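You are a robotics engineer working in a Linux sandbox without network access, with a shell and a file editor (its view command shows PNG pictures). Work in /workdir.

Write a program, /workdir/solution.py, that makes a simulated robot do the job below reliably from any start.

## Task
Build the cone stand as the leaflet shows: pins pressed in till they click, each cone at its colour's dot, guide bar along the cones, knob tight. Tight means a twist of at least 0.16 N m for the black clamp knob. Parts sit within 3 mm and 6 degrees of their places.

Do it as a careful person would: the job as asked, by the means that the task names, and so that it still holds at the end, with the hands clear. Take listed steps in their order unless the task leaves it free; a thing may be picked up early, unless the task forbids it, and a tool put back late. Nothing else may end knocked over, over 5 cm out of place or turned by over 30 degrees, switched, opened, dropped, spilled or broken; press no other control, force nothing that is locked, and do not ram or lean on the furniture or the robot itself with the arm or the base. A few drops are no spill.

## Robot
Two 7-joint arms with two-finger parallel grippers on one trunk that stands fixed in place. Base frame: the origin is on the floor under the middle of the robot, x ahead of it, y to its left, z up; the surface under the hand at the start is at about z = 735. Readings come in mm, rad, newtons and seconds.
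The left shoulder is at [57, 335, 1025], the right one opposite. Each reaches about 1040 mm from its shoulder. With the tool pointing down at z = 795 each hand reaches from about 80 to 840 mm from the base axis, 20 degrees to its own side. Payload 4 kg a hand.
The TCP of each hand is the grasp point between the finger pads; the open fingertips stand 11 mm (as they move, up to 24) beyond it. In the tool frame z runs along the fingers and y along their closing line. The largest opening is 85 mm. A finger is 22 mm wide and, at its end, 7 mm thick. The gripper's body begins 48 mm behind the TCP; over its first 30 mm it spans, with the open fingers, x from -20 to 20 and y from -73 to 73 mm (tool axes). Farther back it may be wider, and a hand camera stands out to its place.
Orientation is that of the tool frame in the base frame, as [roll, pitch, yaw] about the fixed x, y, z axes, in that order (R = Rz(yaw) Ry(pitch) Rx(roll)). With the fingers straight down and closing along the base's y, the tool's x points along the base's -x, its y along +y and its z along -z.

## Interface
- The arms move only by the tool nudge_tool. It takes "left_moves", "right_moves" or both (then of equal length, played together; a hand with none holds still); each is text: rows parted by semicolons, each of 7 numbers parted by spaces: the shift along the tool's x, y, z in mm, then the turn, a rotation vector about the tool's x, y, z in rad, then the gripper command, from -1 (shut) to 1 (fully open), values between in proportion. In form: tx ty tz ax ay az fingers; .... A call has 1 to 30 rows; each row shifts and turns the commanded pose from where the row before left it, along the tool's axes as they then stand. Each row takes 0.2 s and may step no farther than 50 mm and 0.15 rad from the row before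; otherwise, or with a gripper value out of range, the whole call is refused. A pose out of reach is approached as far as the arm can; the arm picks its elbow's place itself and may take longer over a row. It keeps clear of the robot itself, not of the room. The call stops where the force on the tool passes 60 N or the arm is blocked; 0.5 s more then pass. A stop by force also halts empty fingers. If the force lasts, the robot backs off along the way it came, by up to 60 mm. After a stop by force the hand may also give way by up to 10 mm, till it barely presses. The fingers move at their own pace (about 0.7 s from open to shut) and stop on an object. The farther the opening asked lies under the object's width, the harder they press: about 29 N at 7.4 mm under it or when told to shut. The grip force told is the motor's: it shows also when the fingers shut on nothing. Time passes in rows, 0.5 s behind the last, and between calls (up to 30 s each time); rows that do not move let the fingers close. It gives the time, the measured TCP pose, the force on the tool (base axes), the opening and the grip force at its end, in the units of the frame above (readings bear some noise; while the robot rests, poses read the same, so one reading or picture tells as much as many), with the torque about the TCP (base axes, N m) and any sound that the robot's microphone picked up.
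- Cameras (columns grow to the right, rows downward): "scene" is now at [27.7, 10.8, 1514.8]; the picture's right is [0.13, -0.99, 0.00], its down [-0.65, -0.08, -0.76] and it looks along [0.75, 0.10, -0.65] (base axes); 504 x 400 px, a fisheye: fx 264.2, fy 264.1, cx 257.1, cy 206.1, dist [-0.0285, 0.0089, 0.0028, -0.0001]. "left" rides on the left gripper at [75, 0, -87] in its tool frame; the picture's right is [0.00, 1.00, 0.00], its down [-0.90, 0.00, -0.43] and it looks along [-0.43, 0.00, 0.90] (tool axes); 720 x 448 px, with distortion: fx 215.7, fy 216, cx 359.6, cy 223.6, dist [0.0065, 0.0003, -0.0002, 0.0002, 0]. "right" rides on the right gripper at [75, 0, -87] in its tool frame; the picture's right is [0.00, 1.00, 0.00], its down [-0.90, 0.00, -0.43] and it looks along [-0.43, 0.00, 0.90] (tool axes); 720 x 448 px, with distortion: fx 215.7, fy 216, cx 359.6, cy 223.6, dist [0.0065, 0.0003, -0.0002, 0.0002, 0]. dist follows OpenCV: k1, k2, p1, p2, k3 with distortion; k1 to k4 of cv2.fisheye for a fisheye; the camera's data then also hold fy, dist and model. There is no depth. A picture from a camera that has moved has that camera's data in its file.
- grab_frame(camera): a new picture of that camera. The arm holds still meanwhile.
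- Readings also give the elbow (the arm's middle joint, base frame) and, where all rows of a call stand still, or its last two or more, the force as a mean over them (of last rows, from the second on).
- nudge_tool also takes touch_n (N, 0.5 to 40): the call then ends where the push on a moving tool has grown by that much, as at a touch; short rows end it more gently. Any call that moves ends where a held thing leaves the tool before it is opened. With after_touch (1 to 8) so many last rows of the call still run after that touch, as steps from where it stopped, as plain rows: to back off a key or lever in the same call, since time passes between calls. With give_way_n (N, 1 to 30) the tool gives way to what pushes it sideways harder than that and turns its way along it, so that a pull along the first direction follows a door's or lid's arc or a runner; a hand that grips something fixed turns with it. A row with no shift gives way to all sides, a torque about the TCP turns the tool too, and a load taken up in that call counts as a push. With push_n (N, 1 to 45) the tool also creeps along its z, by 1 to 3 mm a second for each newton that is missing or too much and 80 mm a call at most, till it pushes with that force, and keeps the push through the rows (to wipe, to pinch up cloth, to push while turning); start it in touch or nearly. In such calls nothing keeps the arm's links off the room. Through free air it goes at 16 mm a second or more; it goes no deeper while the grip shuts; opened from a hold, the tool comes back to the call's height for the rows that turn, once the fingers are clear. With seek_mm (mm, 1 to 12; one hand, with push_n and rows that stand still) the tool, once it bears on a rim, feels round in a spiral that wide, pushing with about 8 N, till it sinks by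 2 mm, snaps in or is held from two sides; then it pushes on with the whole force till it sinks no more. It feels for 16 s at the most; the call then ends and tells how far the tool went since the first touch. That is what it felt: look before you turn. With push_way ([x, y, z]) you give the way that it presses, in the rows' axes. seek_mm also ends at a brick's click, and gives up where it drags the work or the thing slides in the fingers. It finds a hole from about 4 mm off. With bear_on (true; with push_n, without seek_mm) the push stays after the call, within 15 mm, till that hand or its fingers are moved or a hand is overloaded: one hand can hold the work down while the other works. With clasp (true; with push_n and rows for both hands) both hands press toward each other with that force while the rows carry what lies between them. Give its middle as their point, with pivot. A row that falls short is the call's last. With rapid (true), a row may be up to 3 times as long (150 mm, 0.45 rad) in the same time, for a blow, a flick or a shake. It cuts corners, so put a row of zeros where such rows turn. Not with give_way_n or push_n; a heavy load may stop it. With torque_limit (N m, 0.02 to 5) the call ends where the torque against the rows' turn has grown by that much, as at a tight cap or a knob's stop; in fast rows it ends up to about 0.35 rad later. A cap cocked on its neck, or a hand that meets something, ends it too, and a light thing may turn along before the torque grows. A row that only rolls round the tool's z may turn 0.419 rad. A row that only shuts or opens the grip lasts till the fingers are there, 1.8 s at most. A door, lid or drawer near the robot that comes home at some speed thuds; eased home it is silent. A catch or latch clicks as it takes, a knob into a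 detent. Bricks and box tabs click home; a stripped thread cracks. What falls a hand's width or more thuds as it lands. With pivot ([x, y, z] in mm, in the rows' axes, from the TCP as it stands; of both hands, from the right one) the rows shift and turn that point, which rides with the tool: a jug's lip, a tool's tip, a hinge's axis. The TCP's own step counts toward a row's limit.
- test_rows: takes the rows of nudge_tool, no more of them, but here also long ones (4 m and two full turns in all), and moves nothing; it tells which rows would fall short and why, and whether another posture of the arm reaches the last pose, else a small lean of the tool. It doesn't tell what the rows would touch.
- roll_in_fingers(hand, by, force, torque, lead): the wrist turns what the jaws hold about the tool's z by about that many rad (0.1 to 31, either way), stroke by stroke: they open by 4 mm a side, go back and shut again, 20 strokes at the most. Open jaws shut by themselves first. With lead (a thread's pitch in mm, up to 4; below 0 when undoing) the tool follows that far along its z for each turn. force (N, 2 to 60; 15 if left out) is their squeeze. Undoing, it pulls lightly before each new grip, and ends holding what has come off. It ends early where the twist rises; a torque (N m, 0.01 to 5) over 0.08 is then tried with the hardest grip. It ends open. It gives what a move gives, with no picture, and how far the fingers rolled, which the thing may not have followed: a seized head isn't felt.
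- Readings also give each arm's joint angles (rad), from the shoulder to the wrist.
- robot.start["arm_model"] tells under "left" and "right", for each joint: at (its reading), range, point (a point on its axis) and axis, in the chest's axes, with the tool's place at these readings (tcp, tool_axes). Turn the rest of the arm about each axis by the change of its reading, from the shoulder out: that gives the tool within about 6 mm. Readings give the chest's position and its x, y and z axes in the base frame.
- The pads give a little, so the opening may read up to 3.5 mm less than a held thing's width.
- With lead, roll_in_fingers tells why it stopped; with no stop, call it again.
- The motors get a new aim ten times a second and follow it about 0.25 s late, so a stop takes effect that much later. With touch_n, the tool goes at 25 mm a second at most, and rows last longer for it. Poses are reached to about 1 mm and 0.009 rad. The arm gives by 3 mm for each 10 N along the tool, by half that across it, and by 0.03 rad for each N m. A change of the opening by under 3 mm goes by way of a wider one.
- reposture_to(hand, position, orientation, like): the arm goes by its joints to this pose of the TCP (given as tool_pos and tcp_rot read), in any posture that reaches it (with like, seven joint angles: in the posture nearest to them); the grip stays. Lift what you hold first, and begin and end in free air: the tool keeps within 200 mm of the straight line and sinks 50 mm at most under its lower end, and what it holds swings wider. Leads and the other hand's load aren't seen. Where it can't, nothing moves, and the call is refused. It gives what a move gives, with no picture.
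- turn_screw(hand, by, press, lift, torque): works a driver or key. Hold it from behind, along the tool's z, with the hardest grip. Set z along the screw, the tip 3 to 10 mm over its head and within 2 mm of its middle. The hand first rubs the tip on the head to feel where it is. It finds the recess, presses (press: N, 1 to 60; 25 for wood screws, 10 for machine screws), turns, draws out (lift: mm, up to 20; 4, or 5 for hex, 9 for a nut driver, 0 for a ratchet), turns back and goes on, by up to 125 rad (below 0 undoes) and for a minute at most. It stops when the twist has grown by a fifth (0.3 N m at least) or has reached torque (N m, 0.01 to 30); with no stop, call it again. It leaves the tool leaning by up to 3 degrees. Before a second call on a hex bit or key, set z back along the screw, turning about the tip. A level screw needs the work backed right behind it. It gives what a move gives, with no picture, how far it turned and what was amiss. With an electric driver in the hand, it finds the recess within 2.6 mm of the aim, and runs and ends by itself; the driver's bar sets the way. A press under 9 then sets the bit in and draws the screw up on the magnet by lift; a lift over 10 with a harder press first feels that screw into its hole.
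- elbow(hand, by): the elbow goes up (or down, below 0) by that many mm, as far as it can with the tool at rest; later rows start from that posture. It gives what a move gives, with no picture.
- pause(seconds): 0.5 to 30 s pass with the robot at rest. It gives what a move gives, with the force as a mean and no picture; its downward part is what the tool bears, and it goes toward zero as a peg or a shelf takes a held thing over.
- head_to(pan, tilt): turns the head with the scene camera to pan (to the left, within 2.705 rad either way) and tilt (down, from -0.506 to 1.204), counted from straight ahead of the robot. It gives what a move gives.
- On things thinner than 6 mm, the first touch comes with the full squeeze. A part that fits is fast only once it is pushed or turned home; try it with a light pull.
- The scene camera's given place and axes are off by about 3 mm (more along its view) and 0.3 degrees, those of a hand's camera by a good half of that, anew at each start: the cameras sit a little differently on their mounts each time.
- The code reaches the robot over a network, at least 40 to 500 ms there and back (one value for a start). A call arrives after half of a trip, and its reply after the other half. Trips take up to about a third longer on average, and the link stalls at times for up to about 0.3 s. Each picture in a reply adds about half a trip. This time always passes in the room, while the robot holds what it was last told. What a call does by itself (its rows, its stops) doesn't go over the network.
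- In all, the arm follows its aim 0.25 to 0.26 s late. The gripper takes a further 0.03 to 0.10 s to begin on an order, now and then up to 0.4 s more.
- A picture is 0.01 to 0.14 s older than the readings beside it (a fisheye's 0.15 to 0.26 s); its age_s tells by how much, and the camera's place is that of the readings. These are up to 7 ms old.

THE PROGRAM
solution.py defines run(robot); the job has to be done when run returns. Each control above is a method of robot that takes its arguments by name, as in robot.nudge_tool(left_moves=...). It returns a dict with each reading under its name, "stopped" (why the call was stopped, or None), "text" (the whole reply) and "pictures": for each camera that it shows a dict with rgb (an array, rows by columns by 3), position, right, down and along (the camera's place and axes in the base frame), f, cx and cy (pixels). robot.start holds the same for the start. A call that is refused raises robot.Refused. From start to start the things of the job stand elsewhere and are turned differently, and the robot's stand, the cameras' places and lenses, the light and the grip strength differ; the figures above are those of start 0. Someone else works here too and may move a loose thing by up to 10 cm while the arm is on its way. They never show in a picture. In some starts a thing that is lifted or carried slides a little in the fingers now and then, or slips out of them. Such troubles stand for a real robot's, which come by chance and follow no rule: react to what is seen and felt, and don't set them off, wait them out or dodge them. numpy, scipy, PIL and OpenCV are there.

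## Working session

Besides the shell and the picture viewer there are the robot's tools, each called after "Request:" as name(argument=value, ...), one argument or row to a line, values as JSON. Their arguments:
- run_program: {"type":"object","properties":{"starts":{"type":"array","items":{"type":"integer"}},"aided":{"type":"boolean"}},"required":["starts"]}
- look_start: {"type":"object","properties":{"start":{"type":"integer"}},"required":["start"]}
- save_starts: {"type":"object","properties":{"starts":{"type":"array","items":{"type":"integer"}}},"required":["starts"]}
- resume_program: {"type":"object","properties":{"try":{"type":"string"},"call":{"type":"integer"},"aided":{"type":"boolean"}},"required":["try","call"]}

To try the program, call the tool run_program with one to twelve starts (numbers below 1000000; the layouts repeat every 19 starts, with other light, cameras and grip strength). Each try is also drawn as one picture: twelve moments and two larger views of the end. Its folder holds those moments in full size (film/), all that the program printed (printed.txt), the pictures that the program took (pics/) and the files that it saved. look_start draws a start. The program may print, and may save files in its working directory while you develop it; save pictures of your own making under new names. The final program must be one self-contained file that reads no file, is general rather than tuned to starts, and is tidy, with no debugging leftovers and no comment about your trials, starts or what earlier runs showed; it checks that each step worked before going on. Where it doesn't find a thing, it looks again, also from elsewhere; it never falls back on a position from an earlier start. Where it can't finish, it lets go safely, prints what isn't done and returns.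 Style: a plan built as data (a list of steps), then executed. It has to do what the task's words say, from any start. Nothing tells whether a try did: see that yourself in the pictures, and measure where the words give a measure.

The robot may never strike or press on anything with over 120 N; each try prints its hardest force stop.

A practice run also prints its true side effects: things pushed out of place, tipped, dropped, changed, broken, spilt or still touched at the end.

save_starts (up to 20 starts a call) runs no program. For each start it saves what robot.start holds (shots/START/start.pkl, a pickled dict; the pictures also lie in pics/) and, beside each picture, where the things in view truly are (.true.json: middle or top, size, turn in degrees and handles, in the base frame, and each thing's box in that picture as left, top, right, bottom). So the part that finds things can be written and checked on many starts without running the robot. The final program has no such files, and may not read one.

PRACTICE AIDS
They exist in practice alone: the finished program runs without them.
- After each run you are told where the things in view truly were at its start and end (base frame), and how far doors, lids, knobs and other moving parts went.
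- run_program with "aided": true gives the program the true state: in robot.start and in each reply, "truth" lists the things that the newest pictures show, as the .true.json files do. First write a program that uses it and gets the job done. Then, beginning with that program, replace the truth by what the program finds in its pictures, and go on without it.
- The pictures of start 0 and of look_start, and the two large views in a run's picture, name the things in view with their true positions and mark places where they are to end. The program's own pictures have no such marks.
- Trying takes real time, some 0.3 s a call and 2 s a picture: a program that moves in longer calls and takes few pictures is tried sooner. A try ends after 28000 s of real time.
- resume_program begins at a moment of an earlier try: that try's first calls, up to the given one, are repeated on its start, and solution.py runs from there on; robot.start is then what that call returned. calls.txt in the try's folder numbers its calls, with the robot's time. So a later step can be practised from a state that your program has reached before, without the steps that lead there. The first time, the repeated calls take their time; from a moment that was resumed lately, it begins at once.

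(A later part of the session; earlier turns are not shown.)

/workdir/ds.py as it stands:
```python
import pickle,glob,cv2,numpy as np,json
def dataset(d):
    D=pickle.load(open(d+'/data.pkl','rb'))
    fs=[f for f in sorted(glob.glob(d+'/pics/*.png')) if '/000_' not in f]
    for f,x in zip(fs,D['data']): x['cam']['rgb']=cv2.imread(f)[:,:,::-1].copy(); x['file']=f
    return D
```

```bash
kill -- -$(cat /tmp/bash_jobs.1000/e481923e7cc6/pid) 2>/dev/null; cd /workdir; wc -l src/*.py dev.py t7.py; cat src/a_geometry.py src/b_parts.py
```

```text
  184 src/a_geometry.py
  135 src/b_parts.py
  349 src/c_vision.py
  249 src/d_scene.py
  185 src/e_arm.py
  216 src/f_planner.py
  341 src/g_fitter.py
   69 dev.py
   31 t7.py
 1759 total
"""Builds the overlock cone stand as its leaflet shows.

The parts are found by fitting their outlines to pictures of the hand cameras.
PLAN lists the steps; each is carried out, checked, and repeated if need be.
Lengths are in mm, angles in rad, forces in N. A pose is a 4 x 4 matrix.
"""
from contextlib import suppress
from dataclasses import dataclass, field, replace
from functools import lru_cache
from itertools import dropwhile, pairwise, permutations, product
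from operator import attrgetter, itemgetter

import cv2
import numpy as np
from numpy.linalg import inv, norm
from scipy.spatial.transform import Rotation


class Trouble(Exception):
    """Something didn't go as it should."""


# ---------------------------------------------------------------- geometry

X, Y, Z = np.eye(3)
DEG = np.pi / 180


def shift(x=0.0, y=0.0, z=0.0):
    pose = np.eye(4)
    pose[:3, 3] = x, y, z
    return pose


def turn(vector):
    pose = np.eye(4)
    pose[:3, :3] = cv2.Rodrigues(np.asarray(vector, float))[0]
    return pose


def turn_vector(pose):
    return Rotation.from_matrix(pose[:3, :3]).as_rotvec()


def apply(pose, points):
    return np.asarray(points) @ pose[:3, :3].T + pose[:3, 3]


def about(point, motion):
    """The motion, made about the given point instead of the origin."""
    return shift(*point) @ motion @ shift(*-np.asarray(point))


def unit(vectors):
    return vectors / (norm(vectors, axis=-1, keepdims=True) + 1e-12)


def angle_between(a, b):
    return float(np.arccos(np.clip(unit(a) @ unit(b), -1, 1)))


def wrapped(angle, period=2 * np.pi):
    return (angle + period / 2) % period - period / 2


def heading(pose):
    return float(np.arctan2(pose[1, 0], pose[0, 0]))


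def tilt(pose):
    return angle_between(pose[:3, 2], Z)


def apart(a, b):
    """The distance and the angle between two poses."""
    return norm(a[:3, 3] - b[:3, 3]), norm(turn_vector(inv(a) @ b))


def alike(a, b, distance, angle):
    return bool(np.all(np.array(apart(a, b)) < (distance, angle)))


# An edge is a row of six numbers: a point and the direction of the line there.

def line(a, b, inset=0.0):
    a, b = np.array(a, float), np.array(b, float)
    length, way = norm(b - a) - 2 * inset, unit(b - a)
    count = max(2, int(1.6 * np.sqrt(length)))
    steps = inset + length * (np.arange(count) + 0.5) / count
    return np.hstack([a + steps[:, None] * way, np.tile(way, (count, 1))])


def ring(radius, z, x=0.0, y=0.0):
    angles = np.linspace(0, 2 * np.pi, 4 * int(1 + 1.9 * np.sqrt(radius)), endpoint=False)
    c, s = np.cos(angles), np.sin(angles)
    return np.column_stack([x + radius * c, y + radius * s, z + 0 * c, -s, c, 0 * c])


def corners(length, width, z, x=0.0):
    return [(x + i * length / 2, j * width / 2, z) for i, j in ((1, 1), (-1, 1), (-1, -1), (1, -1))]


def rectangle(length, width, z, x=0.0):
    c = corners(length, width, z, x)
    return np.vstack([line(c[i - 1], c[i], 0.07 * width) for i in range(4)])


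def beyond(*gaps):
    """Signed distance from a solid, given how far a point is past each pair of its faces."""
    gaps = np.array(gaps)
    return norm(np.maximum(gaps, 0), axis=0) + np.minimum(gaps.max(axis=0), 0)


class Round:
    """A cylinder or a cut cone on the z axis."""

    def __init__(self, r0, r1, z0, z1):
        self.radii, self.ends = (r0, r1), (z0, z1)
        self.edges = np.vstack([ring(r0, z0), ring(r1, z1)])

    def distance(self, q):
        z = q[..., 2]
        return beyond(np.hypot(q[..., 0], q[..., 1]) - np.interp(z, self.ends, self.radii),
                      np.maximum(self.ends[0] - z, z - self.ends[1]))

    def flanks(self, eye):
        """The two lines in which the side turns away from the eye."""
        (r0, r1), (z0, z1) = self.radii, self.ends
        cosine = (r0 + (r1 - r0) * (eye[2] - z0) / (z1 - z0)) / (np.hypot(*eye[:2]) + 1e-9)
        if abs(cosine) >= 1:
            return []
        angles = np.arctan2(eye[1], eye[0]) + np.arccos(cosine) * np.array([-1, 1])
        return [line((r0 * c, r0 * s, z0), (r1 * c, r1 * s, z1))
                for c, s in zip(np.cos(angles), np.sin(angles))]


class Block:
    """A box on the z axis."""

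    def __init__(self, length, width, z0, z1):
        self.half, self.ends = (length / 2, width / 2), (z0, z1)
        posts = map(line, corners(length, width, z0), corners(length, width, z1))
        self.edges = np.vstack([rectangle(length, width, z1), rectangle(length, width, z0), *posts])

    def distance(self, q):
        z = q[..., 2]
        return beyond(abs(q[..., 0]) - self.half[0], abs(q[..., 1]) - self.half[1],
                      np.maximum(self.ends[0] - z, z - self.ends[1]))

    def flanks(self, eye):
        return []


class Shape:
    """Solids stacked on one axis, with the holes and prints that show on them.

    A rim at a height in `soft` is rounded and shows only against the background.
    A `shaded` foot gives no sharp line at all.
    """

    SIGHT = np.array([-2, 0.8, 1.6, 3, 5, 8, 12, 17, 23, 30, 40, 52, 66, 82, 100])

    def __init__(self, solids, marks=(), soft=(), shaded=False):
        self.solids, self.soft = solids, soft
        rims = np.unique(np.vstack([solid.edges for solid in solids]), axis=0)
        self.points = rims[:, :3]
        self.edges = np.vstack([rims[rims[:, 2] > 0] if shaded else rims, *marks])
        self.height = self.points[:, 2].max()
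        self.middle = Z * self.height / 2
        self.radius = norm(self.points - self.middle, axis=1).max()

    def distance(self, q):
        return np.min([solid.distance(q) for solid in self.solids], axis=0)

    def outline(self, pose, eye):
        """Points and directions of the lines that an eye sees of the shape."""
        eye = apply(inv(pose), eye)
        edges = np.vstack([self.edges] + [f for solid in self.solids for f in solid.flanks(eye)])
        rays = edges[:, None, :3] + unit(eye - edges[:, None, :3]) * self.SIGHT[:, None]
        outside = self.distance(rays) > -0.12
        edges = edges[outside[:, 1:].all(axis=1) & (outside[:, 0] | ~np.isin(edges[:, 2], self.soft))]
        return apply(pose, edges[:, :3]), edges[:, 3:] @ pose[:3, :3].T


# ---------------------------------------------------------------- the kit

TABLE_Z = 735.0
MAT_LENGTH, MAT_WIDTH, MAT_HEIGHT = 880.0, 380.0, 6.0
PIN_PLACES = (-135, -55, 55, 135)
DOT_OFFSET = -38
STOCK = {"rack": [("pin", shift(x, 0, 8)) for x in (-69, -23, 23, 69)],
         "holder": [("lower mast", shift(-27, 0, 9)), ("upper mast", shift(27, 0, 9))]}
LEAFLET_LEAN = 30 * DEG
HUES = {"red": (0, 14), "yellow": (45, 14), "green": (115, 45), "blue": (228, 35)}


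@dataclass(eq=False)
class Kind:
    """What is known of a part beforehand. Its origin is the middle of its foot."""
    shape: Shape
    sides: int = 0         # turns about its axis that look alike; 0 if it is round
    tone: str = ""         # "dark", "light" or a colour
    rests: tuple = (0,)    # tilts, in degrees, in which it can lie on a table
    width: float = 0.0     # between the fingers
    hold: float = 0.0      # height on its axis at which it is gripped
    depth: float = 0.0     # how far the fingertips reach past that point
    entry: float = 0.0     # how far it slides onto or into the part that carries it

    def spins(self):
        return np.linspace(0, 2 * np.pi, self.sides or 24, endpoint=False)

    def spun_like(self, pose, model):
        """Of the poses that look like the given one, that which is nearest to the model."""
        angle = heading(inv(pose) @ model)
        return pose @ turn(Z * (angle - wrapped(angle, 2 * np.pi / self.sides) if self.sides else angle))


def leaflet_lines():
    rows = [line((-202, -1, z), (202, -1, z)) for z in (7, 94.5, 182)]
    return rows + [line((x, -1, 7), (x, -1, 262)) for x in (-202, -68, 68, 202)]


CONE = Shape([Round(23, 23, 0, 5), Round(27.5, 21, 5, 87.5), Round(12.7, 11.3, 87.5, 96)],
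             [ring(18.5, 0)])
KINDS = {
    "mat": Kind(Shape([Block(MAT_LENGTH, MAT_WIDTH, 0, MAT_HEIGHT)], shaded=True), sides=2),
    "leaflet": Kind(Shape([Block(420, 2, 0, 297)], leaflet_lines()), sides=1),
    "base": Kind(Shape([Block(350, 96, 0, 20)],
                       [rectangle(10.5, 10.5, 20)] + [ring(4.2, 20, x) for x in PIN_PLACES]
                       + [ring(7, 20, x, DOT_OFFSET) for x in PIN_PLACES], shaded=True), sides=1),
    "rack": Kind(Shape([Block(184, 44, 0, 20)], shaded=True), sides=2),
    "holder": Kind(Shape([Block(104, 60, 0, 22)], shaded=True), sides=1),
    "pin": Kind(Shape([Round(4, 4, 0, 14), Round(6, 6, 14, 68), Round(6, 3.8, 68, 74)], soft=[68]),
                rests=(90,), width=12, hold=56, depth=12, entry=14),
    "pad": Kind(Shape([Round(27.7, 27.7, 0, 12)], [ring(7.1, 12), ring(7.1, 0)]),
                tone="dark", width=56, hold=8, depth=6, entry=60),
    "insert": Kind(Shape([Round(17.5, 16.4, 0, 25), Round(16.4, 13.1, 25, 34)],
                         [ring(6.3, 34), ring(6.3, 0)], soft=[25]),
                   tone="light", rests=(0, 90, 180), width=35, hold=15, depth=12, entry=48),
    "lower mast": Kind(Shape([Block(10, 10, 0, 13), Block(18, 18, 13, 108)], [rectangle(10.5, 10.5, 108)]),
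                       sides=4, tone="dark", rests=(90,), width=18, hold=88, depth=12, entry=13),
    "upper mast": Kind(Shape([Block(10, 10, 0, 13), Block(14, 14, 13, 88), Block(10, 10, 88, 99.5),
                              Round(3, 3, 99.5, 112)]),
                       sides=4, rests=(90,), width=14, hold=72, depth=12, entry=13),
    "bar": Kind(Shape([Block(300, 20, 0, 12)],
                      [rectangle(10.5, 10.5, 12)] + [ring(4.5, 12, x) for x in PIN_PLACES], shaded=True),
                sides=2, width=20, hold=8, depth=6, entry=24),
    "knob": Kind(Shape([Round(8, 8, 0, 8), Round(15.1, 15.1, 8, 17.3)]),
                 tone="dark", rests=(0, 43, 180), width=30.5, hold=12, depth=9, entry=6),
    **{colour + " cone": Kind(CONE, tone=colour, rests=(0, 94), width=49, hold=55, depth=9, entry=48)
       for colour in HUES},
}


@dataclass(eq=False)
class Thing:
    """One object in the room, and where it is believed to be."""
    name: str
    pose: np.ndarray = None
    known: bool = False                          # if not, the pose is where it was last
    stocked: bool = False                        # it stands in the rack or the holder
    seat: np.ndarray = None                      # its pose on the base, once it is built in
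    views: list = field(default_factory=list)    # pictures of it since it last moved

    @property
    def kind(self):
        return KINDS[self.name]

    @property
    def shape(self):
        return self.kind.shape

    @property
    def middle(self):
        return apply(self.pose, self.shape.middle)

    @property
    def loose(self):
        return self.kind.width > 0 and self.seat is None

    def distance(self, points):
        return self.shape.distance(apply(inv(self.pose), points))


# ---------------------------------------------------------------- the gripper

FULL_OPENING = 85.0
CAMERA_PLACE = np.array([75.0, 0.0, -87.0])
CAMERA_MOUNT = shift(*CAMERA_PLACE) @ turn(Z * 90 * DEG) @ turn(X * -25.5 * DEG)


def fingertip(opening):
    """How far the fingertips stand beyond the TCP."""
    return 11 + 0.935 * (np.sqrt(57.1 ** 2 - (opening / 2 - 4.9) ** 2) - 43)


def gripper_prisms(opening):
    """Fingers, links and palm in the tool frame, each as (x from, x to, corners in y and z)."""
    y, z = opening / 2, fingertip(opening)
    finger = [(y, z), (y + 7, z), (y + 17, z - 27), (y + 17, z - 38), (y, z - 38)]
    links = [(y + 1, z - 38), (y + 16, z - 37), (y + 31, z - 48), (68, -88), (6, -80)]
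    prisms = [(-half, half, np.array(outline) * (side, 1))
              for half, outline in ((11, finger), (19, links)) for side in (-1, 1)]
    return prisms + [(-37, 37, np.array([(-32, -62), (32, -62), (43, -88), (-43, -88)]))]


@lru_cache(maxsize=None)
def gripper_points(opening):
    """Points on the outside of the hand, with its camera and wrist, in the tool frame."""
    camera = (50, 100, np.array([(-63, -78), (63, -78), (63, -125), (-63, -125)]))
    points = [ring(48, z)[::3, :3] for z in range(-100, -380, -30)]
    for x0, x1, outline in gripper_prisms(opening) + [camera]:
        pitch = 5.5 if x1 < 15 else 11
        for a, b in zip(outline, np.roll(outline, 1, axis=0)):
            points.append([(x, *yz) for x in np.linspace(x0, x1, int((x1 - x0) / pitch) + 1)
                           for yz in np.linspace(a, b, int(norm(b - a) / pitch) + 1, endpoint=False)])
    return np.vstack(points)
```

```bash
cd /workdir; cat src/c_vision.py
```

```text
# ---------------------------------------------------------------- pictures


def sample(image, pixels):
    """The image between its pixels; zero outside."""
    grid = pixels.reshape(pixels.shape[0], -1, 2).astype(np.float32)
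    return cv2.remap(image, grid, None, cv2.INTER_LINEAR).reshape(pixels.shape[:-1] + image.shape[2:])


def edge_field(image, floor):
    """For each pixel, cos and sin of twice the angle of the edge's normal, faded where it is weak."""
    gx = cv2.Scharr(image, cv2.CV_32F, 1, 0, scale=1 / 32)
    gy = cv2.Scharr(image, cv2.CV_32F, 0, 1, scale=1 / 32)
    add = np.ones((1, 3))
    xx, yy, xy = (cv2.transform(a * b, add) for a, b in ((gx, gx), (gy, gy), (gx, gy)))
    return np.dstack([xx - yy, 2 * xy]) / (xx + yy + floor ** 2)[..., None]


def doubled(normals):
    c, s = normals[..., 0], normals[..., 1]
    return np.stack([c * c - s * s, 2 * c * s], axis=-1)


def given_pose(picture):
    pose = shift(*picture["position"])
    axes = np.column_stack([picture[axis] for axis in ("right", "down", "along")])
    pose[:3, :3] = Rotation.from_matrix(axes).as_matrix()
    return pose


class Camera:
    """How a hand camera really sits, compared with what its pictures say."""

    def __init__(self, picture, tcp):
        self.offset = tcp - (given_pose(picture) @ inv(CAMERA_MOUNT))[:3, 3]
        self.error = np.eye(4)


class View:
    """One picture of a hand camera."""

    def __init__(self, picture, camera, opening):
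        self.camera = camera
        self.given = shift(*camera.offset) @ given_pose(picture)
        self.tool = self.given @ inv(CAMERA_MOUNT)
        self.focal = np.array([picture["f"], picture.get("fy", picture["f"])])
        self.centre = np.array([picture["cx"], picture["cy"]])
        self.distortion = [float(k) for k in picture.get("dist", [0] * 5)]
        self.rgb = np.ascontiguousarray(picture["rgb"], np.uint8)
        self.clear = np.zeros(self.rgb.shape[:2], np.uint8)
        self.clear[3:-3, 3:-3] = 255
        for x0, x1, outline in gripper_prisms(opening):
            self.cover(apply(self.tool, [(x, *yz) for x in (x0, x1) for yz in outline]))

    @property
    def pose(self):
        return self.given @ self.camera.error

    @property
    def eye(self):
        return self.pose[:3, 3]

    def project(self, points):
        q = apply(inv(self.pose).astype(points.dtype), points)
        depth = np.maximum(q[..., 2], 1)
        x, y = np.clip(q[..., 0] / depth, -4, 4), np.clip(q[..., 1] / depth, -4, 4)
        k1, k2, p1, p2, k3 = self.distortion
        r = x * x + y * y
        gain = 1 + r * (k1 + r * (k2 + r * k3)) + 2 * p1 * y + 2 * p2 * x
        return np.stack([x * gain + p2 * r, y * gain + p1 * r], axis=-1) * self.focal + self.centre

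    def cover(self, points):
        """Leave out the part of the picture that these points span."""
        hull = cv2.convexHull(self.project(points).astype(np.int32))
        cv2.fillConvexPoly(self.clear, hull, 0)
        cv2.polylines(self.clear, [hull], True, 0, 9)

    def shows(self, pixels):
        return sample(self.clear, pixels) == 255

    def unhidden(self, points, others):
        """Which points have none of the other things between them and the camera."""
        free = np.ones(len(points), bool)
        rays = points[:, None] + unit(self.eye - points)[:, None] * np.arange(3, 280, 6)[:, None]
        for other in others:
            near = norm(rays[:, ::4] - other.middle, axis=2).min(axis=1) < other.shape.radius + 12
            if near.any():
                free[near] &= other.distance(rays[near]).min(axis=1) > 0.3
        return free

    def outline(self, shape, pose, others=()):
        """The points and directions of a shape's lines that show here, and their share of all."""
        points, ways = shape.outline(pose, self.eye)
        seen = self.shows(self.project(points))
        if seen.any():
            seen[seen] = self.unhidden(points[seen], others)
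        return points[seen], ways[seen], seen.mean()

    def across(self, points, ways):
        """The pixels of line points, and the lines' normals in the picture."""
        pixels = self.project(points)
        return pixels, unit(self.project(points + 0.2 * ways) - pixels)[..., ::-1] * (1, -1)

    def agreement(self, points, ways):
        """For each line point, from -1 to 1, how well an edge of the picture runs along it."""
        pixels, normals = self.across(points, ways)
        return (sample(filtered(self)[1], pixels) * doubled(normals)).sum(axis=-1)

    def edges_near(self, points, ways, reach):
        """For each line point: pixels to the nearest clear edge, a weight, and pixels per mm of shift."""
        pixels, normals = self.across(points, ways)
        slopes = np.column_stack([((self.project(points + 0.1 * axis) - pixels) * normals).sum(axis=1)
                                  for axis in (X, Y, Z)]) / 0.1
        span = np.clip(reach * np.median(norm(slopes, axis=1)), 1.5, 25)
        steps = np.arange(-np.ceil(span) - 1, np.ceil(span) + 1.1, 0.5)
        track = pixels[:, None] + normals[:, None] * steps[:, None]
        along = normals[:, None, ::-1] * (1, -1)
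        profile = sum(np.exp(sample(filtered(self)[0], track + k * along)) for k in (-1, 0, 1))
        profile /= profile.mean(axis=1, keepdims=True)
        rise = norm(profile[:, 2:] - profile[:, :-2], axis=2)
        before, here, after = rise[:, :-2], rise[:, 1:-1], rise[:, 2:]
        merit = (here >= before) * (here > after) * np.sqrt(here) * np.exp(-(steps[2:-2] / span) ** 2)
        best = np.arange(len(points)), merit.argmax(axis=1)
        before, here, after = before[best], here[best], after[best]
        between = np.clip(0.25 * (after - before) / (2 * here - before - after + 1e-9), -0.25, 0.25)
        weights = (merit[best] > 0) * here ** 2 / (here ** 2 + 0.05 ** 2)
        return steps[2:-2][best[1]] + between, weights, slopes


@lru_cache(maxsize=32)
def filtered(view):
    """A view's smoothed log picture and its edge field."""
    image = np.log(cv2.GaussianBlur(view.rgb.astype(np.float32), (0, 0), 0.7) + 25)
    return image, edge_field(image, 0.035)


def has_colour(rgb, colour, saturation=None):
    """Which pixels have the colour of that thread."""
    hsv = cv2.cvtColor(np.float32(rgb).reshape(-1, 1, 3), cv2.COLOR_RGB2HSV).reshape(np.shape(rgb))
    hue, spread = HUES[colour]
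    least = saturation or (0.58 if colour in ("red", "yellow") else 0.3)
    return (abs(wrapped(hsv[..., 0] - hue, 360)) < spread) & (hsv[..., 1] > least) & (hsv[..., 2] > 25)


# ---------------------------------------------------------------- fitting outlines


def freedom(shifts=(), turns=()):
    """The motions that a fit may make, each of about the size that is expected."""
    return np.array([[*v, 0, 0, 0] for v in shifts] + [[0, 0, 0, *v] for v in turns], float).T


SLIDING = freedom([10 * X, 10 * Y], [0.2 * Z])
SWAYING = freedom([0.2 * X, 0.2 * Y], [0.01 * X, 0.01 * Y, 0.03 * Z])
FREE = freedom([10 * X, 10 * Y, 6 * Z], [0.2 * X, 0.2 * Y, 0.2 * Z])


def motion(vector):
    return shift(*vector[:3]) @ turn(vector[3:])


def robust_step(slopes, offsets, weights, made, scale):
    """Least squares that plays down stray edges and keeps the sum of all steps near zero."""
    step = np.zeros(len(made))
    for width in (4 * scale, 2 * scale, scale, scale):
        weighted = slopes.T * (weights / (1 + ((offsets - slopes @ step) / width) ** 2) ** 2)
        step = np.linalg.solve(weighted @ slopes + np.eye(len(made)), weighted @ offsets - made)
    return step


def fit(shape, pose, views, moves, others=(), reaches=(5, 3, 2, 1), pivot=None):
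    """The pose near the given one in which the shape's lines lie on the pictures' edges."""
    pivot = shape.middle if pivot is None else pivot
    made = np.zeros(moves.shape[1])
    for reach in reaches:
        centre, rows = apply(pose, pivot), []
        for view in views:
            points, ways, _ = view.outline(shape, pose, others)
            if len(points) >= 6:
                offsets, weights, slopes = view.edges_near(points, ways, reach)
                slopes = np.hstack([slopes, np.cross(points - centre, slopes)]) @ moves
                rows.append((slopes, offsets, weights))
        if not rows:
            break
        step = robust_step(*map(np.concatenate, zip(*rows)), made, 0.6 + 0.25 * reach)
        made += step
        pose = about(centre, motion(moves @ step)) @ pose
    return pose


def calibrate(camera, shape, pose, views, others):
    """Set the camera's mounting error from views of one level thing; gives that thing's pose."""
    play = freedom(2 * np.eye(3), 0.004 * np.eye(3))
    made = np.zeros(9)
    for reach in (7, 5, 4, 3, 2, 1, 1):
        centre, rows = apply(pose, shape.middle), []
        for view in views:
            points, ways, _ = view.outline(shape, pose, others)
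            if len(points) >= 6:
                offsets, weights, slopes = view.edges_near(points, ways, reach)
                axes = view.pose[:3, :3]
                of_thing = np.hstack([slopes, np.cross(points - centre, slopes)]) @ SLIDING
                of_camera = -np.hstack([slopes @ axes, np.cross(points - view.eye, slopes) @ axes]) @ play
                rows.append((np.hstack([of_thing, of_camera]), offsets, weights))
        step = robust_step(*map(np.concatenate, zip(*rows)), made, 0.5 * reach)
        made += step
        pose = about(centre, motion(SLIDING @ step[:3])) @ pose
        camera.error = camera.error @ motion(play @ step[3:])
    return pose


def match(shape, pose, views, others=()):
    """How well the pictures show the shape in that pose: near 1 if it is there, near 0 if not."""
    votes = [np.zeros(8)]
    for view in views:
        points, ways, _ = view.outline(shape, pose, others)
        if len(points):
            votes.append(view.agreement(points, ways))
    return float(np.concatenate(votes).mean())


def held_pose(thing, view):
    """The pose of a part between the fingers, where it may have slid or swung since it was taken."""
    shape, pivot = thing.shape, Z * thing.kind.hold
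    x, y, z = view.tool[:3, :3].T

    def closeness(pose):
        points, ways, _ = view.outline(shape, pose)
        if len(points) < 6:
            return 0.0
        offsets, weights, _ = view.edges_near(points, ways, 1)
        return np.sum(weights / (1 + (offsets / 0.8) ** 2)) / (len(points) + 8)

    firm = fit(shape, thing.pose, [view], freedom([2 * x, y]), (), (2, 1.5, 1))
    starts = [shift(*slide * z) @ about(apply(thing.pose, pivot), turn(swing * y)) @ thing.pose
              for slide in (-5, 0, 5, 10, 15) for swing in (-0.2, 0, 0.2)]
    slid = max((fit(shape, start, [view], freedom([4 * x, y, 4 * z], [0.1 * y]), (), (4, 3, 2, 1, 1), pivot)
                for start in starts), key=closeness)
    pose = slid if closeness(slid) > closeness(firm) + 0.07 else firm
    if match(shape, pose, [view]) < GONE:
        raise Trouble(f"the {thing.name} is not to be seen between the fingers")
    return pose


def best_views(views, shape, pose, count=4):
    """The views that show most of a shape, from nearest."""
    points, middle = apply(pose, shape.points), apply(pose, shape.middle)
    worth = {view: view.shows(view.project(points)).mean() / norm(view.eye - middle) for view in views}
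    return sorted((view for view in views if worth[view] > 0), key=worth.get, reverse=True)[:count]


def tone_fits(kind, pose, views, others):
    """Whether the inside of the outline is as dark, as light or as coloured as the part."""
    if not kind.tone:
        return True
    skin = kind.shape.middle + 0.7 * (kind.shape.points - kind.shape.middle)
    skin, inside, around = apply(pose, skin), [], []
    halo = apply(pose, kind.shape.middle) + ring(kind.shape.radius + 15, 0)[:, :3]
    for view in views:
        for points, colours in ((skin, inside), (halo, around)):
            pixels = view.project(points)
            colours.extend(sample(view.rgb, pixels)[view.shows(pixels) & view.unhidden(points, others)])
    if not inside or not around:
        return False
    if kind.tone in HUES:
        return has_colour(np.array(inside), kind.tone).mean() > 0.3
    colour = np.median(inside, axis=0)
    contrast = colour.mean() / np.median(around, axis=0).mean()
    if np.ptp(colour) > 0.36 * colour.max() + 4:
        return False
    return contrast < 0.85 if kind.tone == "dark" else contrast > 0.75


class Search:
    """Proposes poses for a part from several views of one stretch of the table."""

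    def __init__(self, views, low, high, cell):
        self.views, self.low, self.cell = views, np.array(low[:2], float), cell
        self.grid = np.stack(np.meshgrid(np.arange(low[0], high[0], cell),
                                         np.arange(low[1], high[1], cell), [0.0]), -1)[:, :, 0]
        self.levels = {}

    def from_above(self, z):
        """For each view, where it shows the level plane at z, and how much that counts."""
        plane = np.float32(self.grid + Z * z)
        for view in self.views:
            pixels = view.project(plane)
            ray = plane - np.float32(view.eye)
            steepness = ray[..., 2] ** 2 / (ray * ray).sum(axis=2)
            yield view, pixels, view.shows(pixels) * steepness ** 2

    def level(self, z):
        """The edges on which the views agree at that height."""
        if z not in self.levels:
            total, weights = 0, 0.15
            for view, pixels, weight in self.from_above(z):
                total += edge_field(sample(filtered(view)[0], pixels), 0.04) * weight[..., None]
                weights += weight
            self.levels[z] = cv2.split(cv2.GaussianBlur(total / weights[..., None], (0, 0), 0.7))
        return self.levels[z]

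    def peaks(self, score, count, apart):
        size = 2 * int(apart / self.cell) + 1
        rows, columns = np.nonzero((score == cv2.dilate(score, np.ones((size, size)))) & (score > 0))
        order = np.argsort(-score[rows, columns])[:count]
        return list(zip(rows[order], columns[order]))

    def by_outline(self, shape, poses, count, allowed):
        """The best places for a shape that has one of the given poses but for a level shift."""
        height, width = self.grid.shape[:2]
        best, which = np.zeros((height, width), np.float32), np.zeros((height, width), int)
        for index, pose in enumerate(poses):
            points, ways = shape.outline(pose, apply(pose, shape.middle) + 2000 * Z)
            level = abs(ways[:, 2]) < 0.5
            points, normals = points[level], doubled(unit(ways[level, 1::-1] * (1, -1)))
            score = np.zeros_like(best)
            for point, normal in zip(points, normals):
                i, j = np.rint(point[1::-1] / self.cell).astype(int)
                if abs(i) < height and abs(j) < width:
                    target = score[max(-i, 0):height - max(i, 0), max(-j, 0):width - max(j, 0)]
                    for part, factor in zip(self.level(4 * round(point[2] / 4)), normal):
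                        source = part[max(i, 0):height + min(i, 0), max(j, 0):width + min(j, 0)]
                        cv2.scaleAdd(source, factor / len(points), target, target)
            which[score > best] = index
            np.maximum(best, score, best)
        return [shift(*self.grid[at]) @ poses[which[at]]
                for at in self.peaks(best * allowed, count, 7)]

    def by_colour(self, colour, z, count, allowed):
        """Points at that height where the views agree on a patch of the colour."""
        total, weights = 0, 0.15
        for view, pixels, weight in self.from_above(z):
            total += has_colour(sample(view.rgb, pixels), colour) * np.sqrt(weight)
            weights += np.sqrt(weight)
        score = cv2.GaussianBlur(np.float32(total / weights) ** 2, (0, 0), 15 / self.cell)
        return [self.grid[at] + Z * z for at in self.peaks((score - 0.1) * allowed, count, 40)]


def resting(kind, degrees, floor, step=None):
    """Poses of a part that rests with that tilt on a level floor, its middle over the origin."""
    pose = turn(X * degrees * DEG) @ shift(*-kind.shape.middle)
    pose = shift(z=floor - apply(pose, kind.shape.points)[:, 2].min()) @ pose
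    sides = kind.sides if degrees % 180 == 0 else 1
    if sides == 0:
        return [pose]
    step = step or min(12 * DEG, 4 / kind.shape.radius)
    return [turn(Z * angle) @ pose for angle in np.arange(0, 2 * np.pi / sides, step)]
```

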